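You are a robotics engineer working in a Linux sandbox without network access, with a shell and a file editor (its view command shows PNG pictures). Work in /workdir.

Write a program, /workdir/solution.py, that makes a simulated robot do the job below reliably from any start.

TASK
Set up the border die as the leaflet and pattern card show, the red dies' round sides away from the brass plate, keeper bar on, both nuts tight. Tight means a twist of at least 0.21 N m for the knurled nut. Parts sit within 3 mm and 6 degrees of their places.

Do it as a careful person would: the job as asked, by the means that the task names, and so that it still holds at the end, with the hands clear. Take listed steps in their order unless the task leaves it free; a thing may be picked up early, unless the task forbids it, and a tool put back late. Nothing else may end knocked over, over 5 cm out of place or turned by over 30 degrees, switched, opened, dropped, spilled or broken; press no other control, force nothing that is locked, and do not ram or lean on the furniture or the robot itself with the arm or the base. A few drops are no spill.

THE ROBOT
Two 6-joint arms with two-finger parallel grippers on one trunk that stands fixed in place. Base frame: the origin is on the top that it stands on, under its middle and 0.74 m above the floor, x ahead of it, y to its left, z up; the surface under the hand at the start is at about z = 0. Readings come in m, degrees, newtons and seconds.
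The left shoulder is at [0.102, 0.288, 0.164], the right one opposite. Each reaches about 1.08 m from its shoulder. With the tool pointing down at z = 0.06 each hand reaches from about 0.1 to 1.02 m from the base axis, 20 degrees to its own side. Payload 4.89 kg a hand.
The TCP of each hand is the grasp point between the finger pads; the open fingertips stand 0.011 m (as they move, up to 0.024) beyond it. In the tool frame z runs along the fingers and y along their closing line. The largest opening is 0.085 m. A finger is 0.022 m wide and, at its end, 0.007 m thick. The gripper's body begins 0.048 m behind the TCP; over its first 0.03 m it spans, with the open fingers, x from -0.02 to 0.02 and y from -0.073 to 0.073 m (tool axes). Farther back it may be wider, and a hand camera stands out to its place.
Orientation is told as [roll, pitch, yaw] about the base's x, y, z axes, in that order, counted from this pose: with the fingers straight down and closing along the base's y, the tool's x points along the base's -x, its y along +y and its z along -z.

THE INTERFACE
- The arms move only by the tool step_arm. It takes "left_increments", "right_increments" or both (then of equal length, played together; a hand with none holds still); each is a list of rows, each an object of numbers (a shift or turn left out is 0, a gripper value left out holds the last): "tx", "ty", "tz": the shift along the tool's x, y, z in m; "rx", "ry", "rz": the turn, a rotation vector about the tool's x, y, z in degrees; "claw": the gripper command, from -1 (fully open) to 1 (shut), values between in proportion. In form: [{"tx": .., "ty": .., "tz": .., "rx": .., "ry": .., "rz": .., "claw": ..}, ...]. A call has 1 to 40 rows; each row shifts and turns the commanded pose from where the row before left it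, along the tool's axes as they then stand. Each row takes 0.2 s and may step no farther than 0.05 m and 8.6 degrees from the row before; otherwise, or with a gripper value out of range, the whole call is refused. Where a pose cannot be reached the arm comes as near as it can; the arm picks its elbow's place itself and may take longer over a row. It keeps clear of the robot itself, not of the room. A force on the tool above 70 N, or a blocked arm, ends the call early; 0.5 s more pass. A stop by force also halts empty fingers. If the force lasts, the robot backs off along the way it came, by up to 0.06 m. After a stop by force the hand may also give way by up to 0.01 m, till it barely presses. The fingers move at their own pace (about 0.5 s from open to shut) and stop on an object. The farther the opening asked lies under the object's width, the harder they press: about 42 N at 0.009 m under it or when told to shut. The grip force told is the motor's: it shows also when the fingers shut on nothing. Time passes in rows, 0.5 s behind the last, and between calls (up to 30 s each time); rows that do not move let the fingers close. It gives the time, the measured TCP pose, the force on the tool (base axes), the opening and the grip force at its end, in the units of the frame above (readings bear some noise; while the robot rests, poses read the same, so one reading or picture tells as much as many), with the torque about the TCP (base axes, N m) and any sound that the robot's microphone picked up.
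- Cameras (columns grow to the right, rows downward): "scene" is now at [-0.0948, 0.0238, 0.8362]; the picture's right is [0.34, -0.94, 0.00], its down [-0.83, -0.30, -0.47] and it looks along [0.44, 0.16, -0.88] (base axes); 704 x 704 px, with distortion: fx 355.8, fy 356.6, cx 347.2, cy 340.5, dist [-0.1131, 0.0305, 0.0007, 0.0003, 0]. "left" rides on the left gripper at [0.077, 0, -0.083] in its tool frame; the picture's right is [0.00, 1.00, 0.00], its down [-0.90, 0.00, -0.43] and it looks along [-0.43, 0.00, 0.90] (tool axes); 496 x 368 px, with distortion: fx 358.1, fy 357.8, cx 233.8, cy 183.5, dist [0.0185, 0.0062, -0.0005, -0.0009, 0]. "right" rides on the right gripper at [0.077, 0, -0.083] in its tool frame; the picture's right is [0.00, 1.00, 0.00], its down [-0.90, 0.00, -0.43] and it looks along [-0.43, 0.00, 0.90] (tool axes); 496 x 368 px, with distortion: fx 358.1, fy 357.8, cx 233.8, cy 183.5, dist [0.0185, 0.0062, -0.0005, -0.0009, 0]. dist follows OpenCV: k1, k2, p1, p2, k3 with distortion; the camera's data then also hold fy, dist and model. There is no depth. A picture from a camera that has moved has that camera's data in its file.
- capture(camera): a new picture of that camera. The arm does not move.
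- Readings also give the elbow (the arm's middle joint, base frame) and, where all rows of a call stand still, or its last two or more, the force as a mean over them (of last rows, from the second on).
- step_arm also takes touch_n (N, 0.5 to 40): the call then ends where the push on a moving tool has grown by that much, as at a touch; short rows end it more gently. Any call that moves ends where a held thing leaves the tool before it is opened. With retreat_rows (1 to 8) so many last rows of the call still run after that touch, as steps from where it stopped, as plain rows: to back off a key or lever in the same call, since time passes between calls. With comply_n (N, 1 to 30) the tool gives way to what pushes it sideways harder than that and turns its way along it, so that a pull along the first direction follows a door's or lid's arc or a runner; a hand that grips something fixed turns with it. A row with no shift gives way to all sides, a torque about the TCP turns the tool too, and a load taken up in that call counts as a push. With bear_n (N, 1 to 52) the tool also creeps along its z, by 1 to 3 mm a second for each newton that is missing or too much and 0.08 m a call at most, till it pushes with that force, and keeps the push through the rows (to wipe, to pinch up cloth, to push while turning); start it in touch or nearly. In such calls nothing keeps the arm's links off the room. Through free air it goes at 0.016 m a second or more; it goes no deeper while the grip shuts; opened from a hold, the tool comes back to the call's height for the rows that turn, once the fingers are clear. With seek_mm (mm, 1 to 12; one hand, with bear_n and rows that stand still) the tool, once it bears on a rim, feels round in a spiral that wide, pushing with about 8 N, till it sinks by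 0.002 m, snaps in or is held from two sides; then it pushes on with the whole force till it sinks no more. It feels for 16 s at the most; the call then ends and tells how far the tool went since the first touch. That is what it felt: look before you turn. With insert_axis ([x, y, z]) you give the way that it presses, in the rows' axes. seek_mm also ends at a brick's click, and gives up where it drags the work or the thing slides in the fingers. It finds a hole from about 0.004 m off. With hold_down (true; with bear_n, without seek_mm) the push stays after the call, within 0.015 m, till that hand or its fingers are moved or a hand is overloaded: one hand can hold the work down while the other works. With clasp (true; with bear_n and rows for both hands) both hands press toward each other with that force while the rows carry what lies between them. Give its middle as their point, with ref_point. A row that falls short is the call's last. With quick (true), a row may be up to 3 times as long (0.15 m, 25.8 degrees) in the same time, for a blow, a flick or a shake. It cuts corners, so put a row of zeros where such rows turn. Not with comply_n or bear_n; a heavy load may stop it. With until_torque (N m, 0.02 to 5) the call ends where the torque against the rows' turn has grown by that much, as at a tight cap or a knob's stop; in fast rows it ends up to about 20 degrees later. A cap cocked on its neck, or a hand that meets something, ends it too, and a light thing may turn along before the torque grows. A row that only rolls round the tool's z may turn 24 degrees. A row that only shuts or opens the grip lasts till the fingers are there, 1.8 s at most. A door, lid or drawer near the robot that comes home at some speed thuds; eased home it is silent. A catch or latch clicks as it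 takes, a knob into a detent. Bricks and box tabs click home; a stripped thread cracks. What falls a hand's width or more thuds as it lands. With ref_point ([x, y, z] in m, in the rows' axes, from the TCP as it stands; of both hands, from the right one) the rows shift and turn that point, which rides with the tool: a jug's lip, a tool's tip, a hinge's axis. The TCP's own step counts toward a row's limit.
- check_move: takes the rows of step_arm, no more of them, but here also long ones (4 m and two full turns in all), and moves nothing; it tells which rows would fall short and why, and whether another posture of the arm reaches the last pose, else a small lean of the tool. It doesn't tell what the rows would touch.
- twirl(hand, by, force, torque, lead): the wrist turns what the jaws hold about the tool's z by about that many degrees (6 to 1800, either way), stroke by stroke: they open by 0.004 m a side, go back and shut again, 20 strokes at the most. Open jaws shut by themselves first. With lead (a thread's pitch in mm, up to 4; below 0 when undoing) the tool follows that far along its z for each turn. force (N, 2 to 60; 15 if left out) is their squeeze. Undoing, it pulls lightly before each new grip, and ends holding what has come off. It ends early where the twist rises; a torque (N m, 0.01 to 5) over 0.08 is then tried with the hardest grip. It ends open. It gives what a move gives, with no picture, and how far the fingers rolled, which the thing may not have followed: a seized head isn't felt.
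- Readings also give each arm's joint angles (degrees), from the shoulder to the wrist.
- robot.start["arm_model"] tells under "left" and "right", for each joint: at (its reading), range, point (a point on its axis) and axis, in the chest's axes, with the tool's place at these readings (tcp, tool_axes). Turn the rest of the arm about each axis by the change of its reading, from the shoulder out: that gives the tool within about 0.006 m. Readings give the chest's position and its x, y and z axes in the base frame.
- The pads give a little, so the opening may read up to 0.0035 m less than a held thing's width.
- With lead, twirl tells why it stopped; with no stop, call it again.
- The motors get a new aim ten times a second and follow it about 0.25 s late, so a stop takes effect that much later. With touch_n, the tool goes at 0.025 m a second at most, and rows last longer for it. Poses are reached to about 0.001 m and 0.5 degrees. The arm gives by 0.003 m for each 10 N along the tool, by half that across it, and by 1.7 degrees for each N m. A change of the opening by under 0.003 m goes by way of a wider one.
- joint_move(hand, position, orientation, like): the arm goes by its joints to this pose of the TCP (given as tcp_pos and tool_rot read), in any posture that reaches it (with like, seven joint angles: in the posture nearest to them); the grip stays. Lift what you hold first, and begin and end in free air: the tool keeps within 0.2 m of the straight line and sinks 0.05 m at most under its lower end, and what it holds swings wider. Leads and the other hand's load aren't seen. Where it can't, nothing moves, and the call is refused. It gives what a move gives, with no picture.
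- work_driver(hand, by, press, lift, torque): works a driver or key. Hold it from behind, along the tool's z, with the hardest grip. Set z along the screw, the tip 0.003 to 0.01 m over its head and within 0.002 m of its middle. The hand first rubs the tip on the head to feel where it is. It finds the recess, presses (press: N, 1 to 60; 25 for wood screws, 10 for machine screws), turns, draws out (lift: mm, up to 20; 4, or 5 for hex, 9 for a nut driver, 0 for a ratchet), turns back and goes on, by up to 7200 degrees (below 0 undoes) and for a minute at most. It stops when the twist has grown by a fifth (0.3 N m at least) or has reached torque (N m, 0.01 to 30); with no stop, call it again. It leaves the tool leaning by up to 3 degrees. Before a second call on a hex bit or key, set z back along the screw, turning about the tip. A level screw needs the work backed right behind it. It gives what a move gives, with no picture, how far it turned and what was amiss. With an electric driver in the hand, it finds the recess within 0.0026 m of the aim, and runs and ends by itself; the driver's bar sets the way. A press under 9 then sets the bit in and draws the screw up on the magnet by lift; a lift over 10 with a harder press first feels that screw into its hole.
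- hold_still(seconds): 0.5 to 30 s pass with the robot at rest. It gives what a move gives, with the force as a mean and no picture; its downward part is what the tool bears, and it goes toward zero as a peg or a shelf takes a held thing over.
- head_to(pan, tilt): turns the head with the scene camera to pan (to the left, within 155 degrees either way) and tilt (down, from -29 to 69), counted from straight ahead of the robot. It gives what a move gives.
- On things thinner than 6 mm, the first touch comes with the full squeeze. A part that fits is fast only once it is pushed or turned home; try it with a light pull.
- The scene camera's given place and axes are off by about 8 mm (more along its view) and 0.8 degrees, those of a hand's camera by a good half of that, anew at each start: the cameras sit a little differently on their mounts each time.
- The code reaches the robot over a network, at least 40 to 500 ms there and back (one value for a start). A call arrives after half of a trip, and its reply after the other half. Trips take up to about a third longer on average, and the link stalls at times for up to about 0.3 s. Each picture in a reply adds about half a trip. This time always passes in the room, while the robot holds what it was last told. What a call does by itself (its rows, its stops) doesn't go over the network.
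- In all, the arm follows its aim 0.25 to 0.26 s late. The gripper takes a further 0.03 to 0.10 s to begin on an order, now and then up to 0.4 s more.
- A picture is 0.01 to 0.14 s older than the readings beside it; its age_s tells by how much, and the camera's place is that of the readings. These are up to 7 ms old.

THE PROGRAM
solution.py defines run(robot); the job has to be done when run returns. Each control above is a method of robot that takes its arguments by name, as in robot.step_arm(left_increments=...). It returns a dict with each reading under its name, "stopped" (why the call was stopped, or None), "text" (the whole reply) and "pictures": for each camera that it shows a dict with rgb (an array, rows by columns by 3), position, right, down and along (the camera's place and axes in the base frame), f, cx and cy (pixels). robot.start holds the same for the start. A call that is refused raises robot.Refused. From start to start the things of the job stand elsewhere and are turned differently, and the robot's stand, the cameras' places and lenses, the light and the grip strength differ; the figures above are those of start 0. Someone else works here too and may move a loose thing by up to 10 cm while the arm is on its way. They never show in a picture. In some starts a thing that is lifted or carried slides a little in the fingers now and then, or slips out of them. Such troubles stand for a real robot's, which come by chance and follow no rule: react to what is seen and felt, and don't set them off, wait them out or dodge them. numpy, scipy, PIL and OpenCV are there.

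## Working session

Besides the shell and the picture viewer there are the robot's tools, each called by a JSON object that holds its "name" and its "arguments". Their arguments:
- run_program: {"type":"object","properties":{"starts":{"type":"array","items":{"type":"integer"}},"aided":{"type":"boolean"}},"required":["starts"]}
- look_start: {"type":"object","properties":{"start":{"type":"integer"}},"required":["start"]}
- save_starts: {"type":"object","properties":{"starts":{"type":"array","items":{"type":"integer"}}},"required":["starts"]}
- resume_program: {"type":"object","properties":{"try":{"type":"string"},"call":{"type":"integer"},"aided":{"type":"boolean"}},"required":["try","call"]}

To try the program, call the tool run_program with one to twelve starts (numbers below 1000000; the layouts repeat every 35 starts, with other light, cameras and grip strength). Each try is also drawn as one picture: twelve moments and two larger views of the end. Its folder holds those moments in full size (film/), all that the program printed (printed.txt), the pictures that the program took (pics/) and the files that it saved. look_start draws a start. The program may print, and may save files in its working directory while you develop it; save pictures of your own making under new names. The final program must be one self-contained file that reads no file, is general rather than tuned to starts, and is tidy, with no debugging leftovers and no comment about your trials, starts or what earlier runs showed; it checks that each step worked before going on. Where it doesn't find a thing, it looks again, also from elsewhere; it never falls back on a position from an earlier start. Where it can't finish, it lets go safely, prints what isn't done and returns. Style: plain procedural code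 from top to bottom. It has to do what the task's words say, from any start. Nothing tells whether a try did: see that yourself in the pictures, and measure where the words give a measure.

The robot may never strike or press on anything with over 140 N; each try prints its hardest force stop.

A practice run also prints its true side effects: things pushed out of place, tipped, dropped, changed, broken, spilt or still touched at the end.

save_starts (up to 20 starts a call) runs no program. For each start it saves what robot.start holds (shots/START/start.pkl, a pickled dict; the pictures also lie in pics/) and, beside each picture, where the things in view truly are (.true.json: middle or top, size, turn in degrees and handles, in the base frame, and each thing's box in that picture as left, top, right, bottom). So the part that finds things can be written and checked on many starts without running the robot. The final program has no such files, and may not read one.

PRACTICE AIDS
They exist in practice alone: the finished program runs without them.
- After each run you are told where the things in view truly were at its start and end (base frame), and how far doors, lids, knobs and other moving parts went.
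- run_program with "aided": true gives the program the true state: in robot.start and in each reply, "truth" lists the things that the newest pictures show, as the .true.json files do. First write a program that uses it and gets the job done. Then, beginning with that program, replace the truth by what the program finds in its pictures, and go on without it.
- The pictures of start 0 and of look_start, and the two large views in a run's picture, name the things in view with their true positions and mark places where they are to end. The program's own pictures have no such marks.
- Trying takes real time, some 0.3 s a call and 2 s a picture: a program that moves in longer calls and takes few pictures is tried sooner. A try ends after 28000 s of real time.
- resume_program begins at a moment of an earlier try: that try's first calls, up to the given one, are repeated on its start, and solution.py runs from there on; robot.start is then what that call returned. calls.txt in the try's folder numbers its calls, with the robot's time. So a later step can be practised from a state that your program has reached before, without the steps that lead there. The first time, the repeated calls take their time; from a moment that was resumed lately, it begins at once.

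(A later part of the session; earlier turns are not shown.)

{"name": "run_program", "arguments": {"starts": [123,124,125,126,127,128,129,130,131,132,133,151]}}

```text
start 123: the program ran to its end; ended at 998 s after 510 calls; force stops 0; side effects: none; picture: runs/047_start123/film.png
truly, at the start (base frame, m): red scale die middle [0.417, 0.124, 0.025], turned -161.0 degrees; yellow dot die middle [0.284, -0.223, 0.025], turned -101.0 degrees; red scale die middle [0.329, -0.29, 0.025], turned -111.0 degrees; blue ring die middle [0.19, 0.181, 0.025], turned -81.0 degrees; green star die middle [0.333, 0.287, 0.025], turned 95.0 degrees; blue ring die middle [0.379, -0.3, 0.025], turned 9.0 degrees; red scale die middle [0.138, -0.09, 0.025], turned -19.0 degrees; yellow dot die middle [0.457, 0.078, 0.025], turned 75.0 degrees; red scale die middle [0.061, -0.082, 0.025], turned -93.0 degrees; keeper bar middle [0.221, -0.019, 0.005], turned -85.0 degrees; knurled nut middle [0.08, -0.029, 0.007], turned 148.0 degrees; knurled nut middle [0.263, -0.288, 0.007], turned -74.0 degrees; die leaflet middle [0.607, -0.048, 0.133], turned -97.0 degrees; white line die middle [0.32, -0.37, 0.025], turned -96.0 degrees; pattern card middle [0.587, -0.481, 0.05], turned -74.0 degrees; white line die middle [0.255, 0.27, 0.025], turned 7.0 degrees
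truly, at the end (base frame, m): red scale die middle [0.325, -0.104, 0.035], turned -90.0 degrees; yellow dot die middle [0.325, 0.031, 0.035], turned 0.0 degrees; red scale die middle [0.325, 0.058, 0.035], turned -90.0 degrees; blue ring die middle [0.325, -0.077, 0.035], turned -90.0 degrees; green star die middle [0.325, -0.05, 0.035], turned 180.0 degrees; blue ring die middle [0.325, -0.023, 0.035], turned 90.0 degrees; red scale die middle [0.325, 0.004, 0.035], turned -90.0 degrees; yellow dot die middle [0.325, -0.131, 0.035], turned 90.0 degrees; red scale die middle [0.325, -0.158, 0.035], turned -90.0 degrees; keeper bar middle [0.325, -0.05, 0.039], turned -90.0 degrees; knurled nut middle [0.325, 0.102, 0.051], turned 145.0 degrees; knurled nut middle [0.325, -0.202, 0.051], turned -76.0 degrees
A part (yellow) was missed or has slipped; looking where it lies.
A part (nut) was missed or has slipped; looking where it lies.

start 124: the program ran to its end; ended at 971 s after 458 calls; force stops 0; side effects: none; picture: runs/047_start124/film.png
truly, at the start (base frame, m): red scale die middle [0.319, 0.461, 0.025], turned 72.0 degrees; yellow dot die middle [0.386, -0.087, 0.025], turned 115.0 degrees; red scale die middle [0.446, 0.087, 0.025], turned 68.0 degrees; blue ring die middle [0.052, 0.093, 0.025], turned -121.0 degrees; green star die middle [0.353, 0.281, 0.025], turned 42.0 degrees; blue ring die middle [0.423, -0.364, 0.025], turned 23.0 degrees; red scale die middle [0.374, -0.3, 0.025], turned -90.0 degrees; yellow dot die middle [0.429, -0.055, 0.025], turned -13.0 degrees; red scale die middle [0.403, -0.409, 0.025], turned 160.0 degrees; keeper bar middle [0.204, 0.101, 0.005], turned 95.0 degrees; knurled nut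 middle [0.39, 0.027, 0.007], turned -136.0 degrees; knurled nut middle [0.18, -0.22, 0.007], turned -103.0 degrees; die leaflet middle [0.62, 0.011, 0.133], turned -85.0 degrees; pattern card middle [0.557, -0.399, 0.05], turned -114.0 degrees
truly, at the end (base frame, m): red scale die middle [0.325, -0.108, 0.035], turned -90.0 degrees; yellow dot die middle [0.325, 0.082, 0.035], turned -180.0 degrees; red scale die middle [0.325, 0.054, 0.035], turned -90.0 degrees; blue ring die middle [0.325, 0.027, 0.035], turned -90.0 degrees; green star die middle [0.325, 0.0, 0.035], turned 90.0 degrees; blue ring die middle [0.325, -0.027, 0.035], turned 90.0 degrees; red scale die middle [0.325, -0.054, 0.035], turned -90.0 degrees; yellow dot die middle [0.325, -0.081, 0.035], turned 0.0 degrees; red scale die middle [0.325, 0.108, 0.035], turned -90.0 degrees; keeper bar middle [0.326, 0.0, 0.039], turned 90.0 degrees; knurled nut middle [0.325, 0.152, 0.051], turned -128.0 degrees; knurled nut middle [0.325, -0.152, 0.051], turned -105.0 degrees

start 125: the program ran to its end; ended at 937 s after 494 calls; force stops 0; side effects: none; picture: runs/047_start125/film.png
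truly, at the start (base frame, m): red scale die middle [0.416, 0.137, 0.025], turned 168.0 degrees; yellow dot die middle [0.446, -0.037, 0.025], turned -56.0 degrees; red scale die middle [0.377, -0.363, 0.025], turned -30.0 degrees; green star die middle [0.318, 0.292, 0.025], turned -42.0 degrees; blue ring die middle [0.426, 0.024, 0.025], turned -124.0 degrees; red scale die middle [0.292, -0.201, 0.025], turned 66.0 degrees; red scale die middle [0.195, -0.247, 0.025], turned 42.0 degrees; keeper bar middle [0.246, 0.084, 0.005], turned -90.0 degrees; knurled nut middle [0.143, 0.079, 0.007], turned -11.0 degrees; knurled nut middle [0.412, -0.092, 0.007], turned -16.0 degrees; die leaflet middle [0.618, 0.103, 0.133], turned -98.0 degrees; pattern card middle [0.632, -0.36, 0.05], turned -82.0 degrees; white line die middle [0.32, -0.27, 0.025], turned -96.0 degrees
truly, at the end (base frame, m): red scale die middle [0.325, 0.104, 0.035], turned -90.0 degrees; yellow dot die middle [0.325, 0.131, 0.035], turned -90.0 degrees; red scale die middle [0.325, -0.058, 0.035], turned -91.0 degrees; blue ring die middle [0.325, 0.023, 0.035], turned 0.0 degrees; green star die middle [0.325, 0.05, 0.035], turned -90.0 degrees; blue ring die middle [0.325, 0.077, 0.035], turned 180.0 degrees; red scale die middle [0.325, -0.004, 0.035], turned -89.0 degrees; yellow dot die middle [0.325, -0.031, 0.035], turned 90.0 degrees; red scale die middle [0.325, 0.158, 0.035], turned -90.0 degrees; keeper bar middle [0.325, 0.05, 0.039], turned -90.0 degrees; knurled nut middle [0.325, -0.102, 0.051], turned -38.0 degrees; knurled nut middle [0.325, 0.202, 0.051], turned -35.0 degrees

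start 126: the program ran to its end; ended at 1225 s after 755 calls; force stops 0; side effects: none; picture: runs/047_start126/film.png
truly, at the start (base frame, m): red scale die middle [0.36, 0.041, 0.025], turned 104.0 degrees; blue ring die middle [0.117, 0.194, 0.025], turned -35.0 degrees; green star die middle [0.471, -0.115, 0.025], turned 6.0 degrees; blue ring die middle [0.167, -0.075, 0.025], turned -177.0 degrees; red scale die middle [0.465, -0.499, 0.025], turned -6.0 degrees; yellow dot die middle [0.388, -0.226, 0.025], turned -59.0 degrees; red scale die middle [0.382, -0.388, 0.025], turned -173.0 degrees; keeper bar middle [0.244, -0.114, 0.005], turned -85.0 degrees; knurled nut middle [0.423, -0.023, 0.007], turned 85.0 degrees; knurled nut middle [0.331, -0.473, 0.007], turned -78.0 degrees; die leaflet middle [0.629, -0.153, 0.133], turned -100.0 degrees; pattern card middle [0.618, -0.61, 0.05], turned -66.0 degrees; white line die middle [0.255, 0.12, 0.025], turned 7.0 degrees
truly, at the end (base frame, m): red scale die middle [0.325, -0.254, 0.035], turned -90.0 degrees; yellow dot die middle [0.325, -0.281, 0.035], turned 0.0 degrees; red scale die middle [0.325, -0.308, 0.035], turned -90.0 degrees; blue ring die middle [0.325, -0.227, 0.035], turned -90.0 degrees; green star die middle [0.325, -0.2, 0.035], turned 0.0 degrees; blue ring die middle [0.325, -0.173, 0.035], turned -90.0 degrees; red scale die middle [0.325, -0.092, 0.035], turned -90.0 degrees; yellow dot die middle [0.325, -0.119, 0.035], turned 0.0 degrees; red scale die middle [0.325, -0.146, 0.035], turned -90.0 degrees; keeper bar middle [0.325, -0.2, 0.039], turned -90.0 degrees; knurled nut middle [0.325, -0.048, 0.051], turned 69.0 degrees; knurled nut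 middle [0.325, -0.352, 0.051], turned -98.0 degrees
A part (blue) was missed or has slipped; looking where it lies.
A part (blue) was missed or has slipped; looking where it lies.
A part (red) was missed or has slipped; looking where it lies.

start 127: the program ran to its end; ended at 1113 s after 498 calls; force stops 0; side effects: none; picture: runs/047_start127/film.png
truly, at the start (base frame, m): red scale die middle [0.38, -0.056, 0.025], turned 74.0 degrees; yellow dot die middle [0.312, -0.374, 0.025], turned 174.0 degrees; red scale die middle [0.397, -0.314, 0.025], turned -78.0 degrees; blue ring die middle [0.281, 0.291, 0.025], turned -54.0 degrees; green star die middle [0.255, 0.18, 0.025], turned -22.0 degrees; blue ring die middle [0.441, -0.382, 0.025], turned -77.0 degrees; red scale die middle [0.275, -0.223, 0.025], turned -26.0 degrees; yellow dot die middle [0.121, 0.243, 0.025], turned 88.0 degrees; keeper bar middle [0.159, -0.175, 0.005], turned 115.0 degrees; knurled nut middle [0.385, 0.29, 0.007], turned 17.0 degrees; knurled nut middle [0.224, -0.4, 0.007], turned 43.0 degrees; die leaflet middle [0.567, -0.005, 0.133], turned -84.0 degrees; pattern card middle [0.581, -0.51, 0.05], turned -115.0 degrees; white line die middle [0.32, -0.42, 0.025], turned -96.0 degrees; white line die middle [0.255, 0.22, 0.025], turned 7.0 degrees
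truly, at the end (base frame, m): red scale die middle [0.325, -0.046, 0.035], turned -90.0 degrees; yellow dot die middle [0.325, -0.019, 0.035], turned 180.0 degrees; red scale die middle [0.325, 0.008, 0.035], turned -90.0 degrees; blue ring die middle [0.325, -0.127, 0.035], turned 0.0 degrees; green star die middle [0.325, -0.1, 0.035], turned 0.0 degrees; blue ring die middle [0.325, -0.073, 0.035], turned 0.0 degrees; red scale die middle [0.325, -0.154, 0.035], turned -91.0 degrees; yellow dot die middle [0.325, -0.181, 0.035], turned 180.0 degrees; red scale die middle [0.325, -0.207, 0.035], turned -90.0 degrees; keeper bar middle [0.325, -0.099, 0.039], turned 90.0 degrees; knurled nut middle [0.325, -0.252, 0.051], turned 6.0 degrees; knurled nut middle [0.325, 0.052, 0.051], turned -17.0 degrees

start 128: the program ran to its end; ended at 1119 s after 490 calls; force stops 0; side effects: none; picture: runs/047_start128/film.png
truly, at the start (base frame, m): red scale die middle [0.131, 0.102, 0.025], turned 178.0 degrees; yellow dot die middle [0.409, 0.009, 0.025], turned 43.0 degrees; red scale die middle [0.453, -0.358, 0.025], turned -54.0 degrees; blue ring die middle [0.367, 0.166, 0.025], turned -106.0 degrees; green star die middle [0.332, 0.318, 0.025], turned -155.0 degrees; blue ring die middle [0.312, -0.418, 0.025], turned -61.0 degrees; red scale die middle [0.385, -0.371, 0.025], turned 166.0 degrees; yellow dot die middle [0.309, 0.256, 0.025], turned -180.0 degrees; keeper bar middle [0.162, -0.111, 0.005], turned -59.0 degrees; knurled nut middle [0.498, 0.065, 0.007], turned 35.0 degrees; knurled nut middle [0.422, -0.163, 0.007], turned -119.0 degrees; die leaflet middle [0.647, 0.01, 0.133], turned -91.0 degrees; pattern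 card middle [0.633, -0.459, 0.05], turned -109.0 degrees; white line die middle [0.32, -0.37, 0.025], turned -96.0 degrees
truly, at the end (base frame, m): red scale die middle [0.325, 0.004, 0.035], turned -90.0 degrees; yellow dot die middle [0.325, 0.031, 0.035], turned -180.0 degrees; red scale die middle [0.325, 0.058, 0.035], turned -90.0 degrees; blue ring die middle [0.325, -0.023, 0.035], turned -90.0 degrees; green star die middle [0.325, -0.05, 0.035], turned -90.0 degrees; blue ring die middle [0.325, -0.077, 0.035], turned 0.0 degrees; red scale die middle [0.325, -0.104, 0.035], turned -90.0 degrees; yellow dot die middle [0.325, -0.131, 0.035], turned -180.0 degrees; red scale die middle [0.325, -0.158, 0.035], turned -90.0 degrees; keeper bar middle [0.325, -0.05, 0.039], turned -90.0 degrees; knurled nut middle [0.498, 0.065, 0.007], turned 35.0 degrees; knurled nut middle [0.325, 0.102, 0.051], turned -69.0 degrees
A part (yellow) was missed or has slipped; looking where it lies.
A part (yellow) was missed or has slipped; looking where it lies.
Stopped: a nut did not get tight. Not done: first nut, second nut

start 129: the program ran to its end; ended at 1153 s after 539 calls; force stops 0; side effects: none; picture: runs/047_start129/film.png
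truly, at the start (base frame, m): red scale die middle [0.466, 0.473, 0.025], turned -51.0 degrees; yellow dot die middle [0.17, 0.046, 0.025], turned 15.0 degrees; red scale die middle [0.15, 0.006, 0.025], turned 117.0 degrees; green star die middle [0.132, 0.121, 0.025], turned 171.0 degrees; blue ring die middle [0.124, -0.301, 0.025], turned -19.0 degrees; red scale die middle [0.043, -0.129, 0.025], turned -139.0 degrees; yellow dot die middle [0.322, 0.396, 0.025], turned 80.0 degrees; red scale die middle [0.173, -0.38, 0.025], turned 6.0 degrees; keeper bar middle [0.249, 0.115, 0.005], turned -88.0 degrees; knurled nut middle [0.408, 0.289, 0.007], turned -65.0 degrees; knurled nut middle [0.349, -0.312, 0.007], turned -69.0 degrees; die leaflet middle [0.602, 0.182, 0.133], turned -76.0 degrees; white line die middle [0.32, -0.22, 0.025], turned -96.0 degrees
truly, at the end (base frame, m): red scale die middle [0.325, 0.208, 0.035], turned -90.0 degrees; yellow dot die middle [0.325, 0.181, 0.035], turned 0.0 degrees; red scale die middle [0.325, 0.154, 0.035], turned -90.0 degrees; blue ring die middle [0.325, 0.127, 0.035], turned -180.0 degrees; green star die middle [0.325, 0.1, 0.035], turned -180.0 degrees; blue ring die middle [0.325, 0.073, 0.035], turned -91.0 degrees; red scale die middle [0.325, 0.046, 0.035], turned -90.0 degrees; yellow dot die middle [0.325, 0.019, 0.035], turned 0.0 degrees; red scale die middle [0.325, -0.008, 0.035], turned -90.0 degrees; keeper bar middle [0.325, 0.101, 0.039], turned -90.0 degrees; knurled nut middle [0.325, 0.252, 0.051], turned -81.0 degrees; knurled nut middle [0.325, -0.052, 0.051], turned -84.0 degrees

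start 130: the program ran to its end; ended at 1120 s after 617 calls; force stops 0; side effects: none; picture: runs/047_start130/film.png
truly, at the start (base frame, m): red scale die middle [0.33, 0.572, 0.025], turned -89.0 degrees; yellow dot die middle [0.409, -0.199, 0.025], turned -124.0 degrees; red scale die middle [0.151, -0.191, 0.025], turned -27.0 degrees; green star die middle [0.41, 0.373, 0.025], turned -34.0 degrees; blue ring die middle [0.42, -0.284, 0.025], turned -2.0 degrees; red scale die middle [0.175, -0.357, 0.025], turned 70.0 degrees; yellow dot die middle [0.259, 0.188, 0.025], turned -72.0 degrees; red scale die middle [0.245, -0.175, 0.025], turned -168.0 degrees; keeper bar middle [0.148, 0.048, 0.005], turned 110.0 degrees; knurled nut middle [0.443, 0.117, 0.007], turned 80.0 degrees; die leaflet middle [0.613, 0.177, 0.133], turned -85.0 degrees; white line die middle [0.32, -0.22, 0.025], turned -96.0 degrees
truly, at the end (base frame, m): red scale die middle [0.325, 0.208, 0.035], turned -90.0 degrees; yellow dot die middle [0.325, 0.019, 0.035], turned -90.0 degrees; red scale die middle [0.325, 0.046, 0.035], turned -90.0 degrees; blue ring die middle [0.325, 0.127, 0.035], turned -180.0 degrees; green star die middle [0.325, 0.1, 0.035], turned -90.0 degrees; blue ring die middle [0.325, 0.073, 0.035], turned 0.0 degrees; red scale die middle [0.325, -0.008, 0.035], turned -90.0 degrees; yellow dot die middle [0.325, 0.181, 0.035], turned -90.0 degrees; red scale die middle [0.325, 0.154, 0.035], turned -90.0 degrees; keeper bar middle [0.325, 0.1, 0.039], turned 90.0 degrees; knurled nut middle [0.325, -0.052, 0.051], turned 95.0 degrees; knurled nut middle [0.325, 0.252, 0.051], turned 80.0 degrees
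A part (blue) was missed or has slipped; looking where it lies.
A part (red) was missed or has slipped; looking where it lies.
A part (nut) was missed or has slipped; looking where it lies.

start 131: the program ran to its end; ended at 1135 s after 676 calls; force stops 0; side effects: none; picture: runs/047_start131/film.png
truly, at the start (base frame, m): red scale die middle [0.038, 0.294, 0.025], turned -121.0 degrees; yellow dot die middle [0.407, -0.112, 0.025], turned -61.0 degrees; red scale die middle [0.151, 0.114, 0.025], turned -121.0 degrees; blue ring die middle [0.445, 0.254, 0.025], turned -148.0 degrees; green star die middle [0.435, 0.384, 0.025], turned -16.0 degrees; blue ring die middle [0.311, -0.362, 0.025], turned -4.0 degrees; red scale die middle [0.078, -0.273, 0.025], turned -105.0 degrees; yellow dot die middle [0.377, 0.362, 0.025], turned -149.0 degrees; red scale die middle [0.256, -0.2, 0.025], turned 3.0 degrees; keeper bar middle [0.245, 0.188, 0.005], turned -93.0 degrees; knurled nut middle [0.394, 0.47, 0.007], turned -78.0 degrees; knurled nut middle [0.258, -0.1, 0.007], turned -160.0 degrees; die leaflet middle [0.623, 0.044, 0.133], turned -94.0 degrees; white line die middle [0.32, -0.22, 0.025], turned -96.0 degrees
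truly, at the end (base frame, m): red scale die middle [0.325, 0.208, 0.035], turned -90.0 degrees; yellow dot die middle [0.325, 0.181, 0.035], turned -90.0 degrees; red scale die middle [0.325, 0.154, 0.035], turned -90.0 degrees; blue ring die middle [0.325, 0.127, 0.035], turned 180.0 degrees; green star die middle [0.325, 0.1, 0.035], turned -90.0 degrees; blue ring die middle [0.325, 0.073, 0.035], turned -90.0 degrees; red scale die middle [0.325, -0.008, 0.035], turned -90.0 degrees; yellow dot die middle [0.325, 0.019, 0.035], turned -90.0 degrees; red scale die middle [0.325, 0.046, 0.035], turned -90.0 degrees; keeper bar middle [0.325, 0.1, 0.039], turned -90.0 degrees; knurled nut middle [0.325, -0.052, 0.051], turned -114.0 degrees; knurled nut middle [0.325, 0.252, 0.051], turned -173.0 degrees
A part (red) was missed or has slipped; looking where it lies.
A part (red) was missed or has slipped; looking where it lies.
A part (nut) was missed or has slipped; looking where it lies.

start 132: the program ran to its end; ended at 1223 s after 641 calls; force stops 0; side effects: none; picture: runs/047_start132/film.png
truly, at the start (base frame, m): red scale die middle [0.041, 0.092, 0.025], turned 38.0 degrees; yellow dot die middle [0.105, -0.164, 0.025], turned 8.0 degrees; red scale die middle [0.207, -0.17, 0.025], turned 142.0 degrees; blue ring die middle [0.032, 0.249, 0.025], turned 133.0 degrees; green star die middle [0.292, 0.208, 0.025], turned -109.0 degrees; blue ring die middle [0.038, -0.179, 0.025], turned -150.0 degrees; red scale die middle [0.387, -0.15, 0.025], turned -152.0 degrees; yellow dot die middle [0.291, 0.108, 0.025], turned 169.0 degrees; red scale die middle [0.068, -0.247, 0.025], turned 68.0 degrees; keeper bar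 middle [0.107, 0.077, 0.005], turned -93.0 degrees; knurled nut middle [-0.042, 0.342, 0.007], turned 173.0 degrees; knurled nut middle [0.277, -0.024, 0.007], turned 22.0 degrees; die leaflet middle [0.456, 0.161, 0.133], turned -81.0 degrees
truly, at the end (base frame, m): red scale die middle [0.225, 0.104, 0.035], turned -90.0 degrees; yellow dot die middle [0.225, -0.031, 0.035], turned -90.0 degrees; red scale die middle [0.225, -0.004, 0.035], turned -90.0 degrees; blue ring die middle [0.225, 0.023, 0.035], turned 90.0 degrees; green star die middle [0.225, 0.05, 0.035], turned -179.0 degrees; blue ring die middle [0.225, 0.077, 0.035], turned -90.0 degrees; red scale die middle [0.225, 0.158, 0.035], turned -90.0 degrees; yellow dot die middle [0.225, 0.131, 0.035], turned -180.0 degrees; red scale die middle [0.225, -0.058, 0.035], turned -90.0 degrees; keeper bar middle [0.225, 0.05, 0.039], turned -90.0 degrees; knurled nut middle [0.225, -0.102, 0.051], turned 85.0 degrees; knurled nut middle [0.225, 0.202, 0.051], turned 5.0 degrees
A part (nut) was missed or has slipped; looking where it lies.

start 133: the program ran to its end; ended at 35 s after 32 calls; force stops 0; side effects: none; picture: runs/047_start133/film.png
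truly, at the start (base frame, m): red scale die middle [0.469, 0.273, 0.025], turned 47.0 degrees; yellow dot die middle [0.324, -0.242, 0.025], turned -7.0 degrees; red scale die middle [0.318, -0.372, 0.025], turned 99.0 degrees; blue ring die middle [0.473, -0.018, 0.025], turned 83.0 degrees; blue ring die middle [0.16, -0.139, 0.025], turned -101.0 degrees; red scale die middle [0.391, -0.178, 0.025], turned 137.0 degrees; yellow dot die middle [0.265, 0.101, 0.025], turned -151.0 degrees; red scale die middle [0.206, -0.197, 0.025], turned 56.0 degrees; keeper bar middle [0.17, 0.082, 0.005], turned -106.0 degrees; knurled nut middle [0.404, 0.113, 0.007], turned 134.0 degrees; knurled nut middle [0.124, -0.202, 0.007], turned 114.0 degrees; die leaflet middle [0.622, 0.006, 0.133], turned -94.0 degrees; pattern card middle [0.63, -0.424, 0.05], turned -79.0 degrees; white line die middle [0.32, -0.32, 0.025], turned -96.0 degrees
truly, at the end (base frame, m): red scale die middle [0.469, 0.273, 0.025], turned 47.0 degrees; yellow dot die middle [0.324, -0.242, 0.025], turned -7.0 degrees; red scale die middle [0.318, -0.372, 0.025], turned 99.0 degrees; blue ring die middle [0.473, -0.018, 0.025], turned 83.0 degrees; green star die middle [0.216, 0.457, 0.025], turned 59.0 degrees; blue ring die middle [0.16, -0.139, 0.025], turned -101.0 degrees; red scale die middle [0.391, -0.178, 0.025], turned 137.0 degrees; yellow dot die middle [0.265, 0.101, 0.025], turned -151.0 degrees; red scale die middle [0.206, -0.197, 0.025], turned 56.0 degrees; keeper bar middle [0.17, 0.082, 0.005], turned -106.0 degrees; knurled nut middle [0.404, 0.113, 0.007], turned 134.0 degrees; knurled nut middle [0.124, -0.202, 0.007], turned 114.0 degrees
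Stopped: the holder, the leaflet and the card were not all found. Not done: green die for pocket 5, blue die for pocket 4, blue die for pocket 6, yellow die for pocket 2, yellow die for pocket 8, red die for pocket 3, red die for pocket 7, red die for pocket 1, red die for pocket 9, keeper bar, first nut, second nut

start 151: the program ran to its end; ended at 1287 s after 697 calls; force stops 0; side effects: none; picture: runs/047_start151/film.png
truly, at the start (base frame, m): red scale die middle [0.485, 0.058, 0.025], turned -75.0 degrees; red scale die middle [0.33, -0.266, 0.025], turned 52.0 degrees; blue ring die middle [0.188, 0.333, 0.025], turned 160.0 degrees; green star die middle [0.384, 0.2, 0.025], turned -64.0 degrees; red scale die middle [0.411, -0.374, 0.025], turned -120.0 degrees; yellow dot die middle [0.076, 0.137, 0.025], turned 57.0 degrees; red scale die middle [0.25, -0.31, 0.025], turned -158.0 degrees; keeper bar middle [0.21, -0.019, 0.005], turned -88.0 degrees; knurled nut middle [0.34, 0.314, 0.007], turned 51.0 degrees; knurled nut middle [0.398, -0.238, 0.007], turned -142.0 degrees; pattern card middle [0.602, -0.497, 0.05], turned -78.0 degrees; die leaflet middle [0.638, 0.003, 0.133], turned -98.0 degrees; white line die middle [0.255, 0.27, 0.025], turned 7.0 degrees; white line die middle [0.32, -0.37, 0.025], turned -96.0 degrees
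truly, at the end (base frame, m): red scale die middle [0.325, 0.004, 0.035], turned -90.0 degrees; yellow dot die middle [0.325, -0.131, 0.035], turned 90.0 degrees; red scale die middle [0.325, -0.104, 0.035], turned -90.0 degrees; blue ring die middle [0.325, -0.023, 0.035], turned 90.0 degrees; green star die middle [0.325, -0.05, 0.035], turned 0.0 degrees; blue ring die middle [0.325, -0.077, 0.035], turned -90.0 degrees; red scale die middle [0.325, -0.158, 0.035], turned -90.0 degrees; yellow dot die middle [0.325, 0.031, 0.035], turned 90.0 degrees; red scale die middle [0.325, 0.058, 0.035], turned -90.0 degrees; keeper bar middle [0.325, -0.049, 0.039], turned -90.0 degrees; knurled nut middle [0.325, -0.202, 0.051], turned 34.0 degrees; knurled nut middle [0.325, 0.102, 0.051], turned -144.0 degrees
A part (blue) was missed or has slipped; looking where it lies.
```

```bash
cd /workdir && tail -40 runs/047_start128/calls.txt | cut -c1-220; ls runs/047_start128 runs/047_start133 runs/047_start133/pics; cat runs/047_start133/calls.txt | cut -c1-200
```

```text
451 580.1 s step_arm
452 580.2 s check_move
453 583.0 s step_arm
454 583.1 s capture
455 584.0 s step_arm
456 586.1 s step_arm
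457 586.9 s step_arm
458 587.7 s step_arm
459 588.5 s step_arm
460 591.0 s step_arm
461 596.5 s step_arm
462 597.5 s step_arm
463 598.8 s step_arm
464 599.6 s step_arm
465 600.4 s step_arm
466 642.2 s twirl
467 692.2 s twirl
468 742.0 s twirl
469 764.1 s twirl
470 786.0 s twirl
471 803.4 s twirl
472 821.1 s twirl
473 837.8 s twirl
474 848.9 s twirl
475 864.4 s twirl
476 886.0 s twirl
477 912.0 s twirl
478 940.8 s twirl
479 957.2 s twirl
480 975.2 s twirl
481 992.1 s twirl
482 1003.3 s twirl
483 1020.1 s twirl
484 1048.9 s twirl
485 1074.0 s twirl
486 1111.7 s twirl
487 1112.7 s step_arm
488 1114.3 s step_arm
489 1114.4 s check_move
490 1118.4 s step_arm
runs/047_start128:
calls.txt
film
film.png
pics
printed.txt
solution.py

runs/047_start133:
calls.txt
film
film.png
pics
printed.txt
solution.py

runs/047_start133/pics:
000_left.json
000_left.png
000_right.json
000_right.png
000_scene.json
000_scene.png
004_scene.json
004_scene.png
011_scene.json
011_scene.png
018_scene.json
018_scene.png
025_scene.json
025_scene.png
032_scene.json
032_scene.png
1 1.4 s step_arm
2 2.9 s step_arm
3 4.1 s head_to
4 4.3 s capture
5 5.6 s head_to
6 5.8 s check_move
7 9.1 s step_arm
8 9.2 s check_move
9 12.1 s step_arm
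10 12.3 s capture
11 14.2 s head_to
12 14.4 s check_move
13 16.1 s step_arm
14 16.3 s check_move
15 17.9 s step_arm
16 18.1 s capture
17 20.1 s head_to
18 20.3 s check_move
19 22.0 s step_arm
20 22.2 s check_move
21 23.8 s step_arm
22 24.0 s capture
23 26.3 s head_to
24 26.4 s check_move
25 28.1 s step_arm
26 28.3 s check_move
27 29.9 s step_arm
28 30.1 s capture
29 30.9 s check_move
30 32.6 s step_arm
31 32.8 s check_move
32 34.5 s step_arm
```

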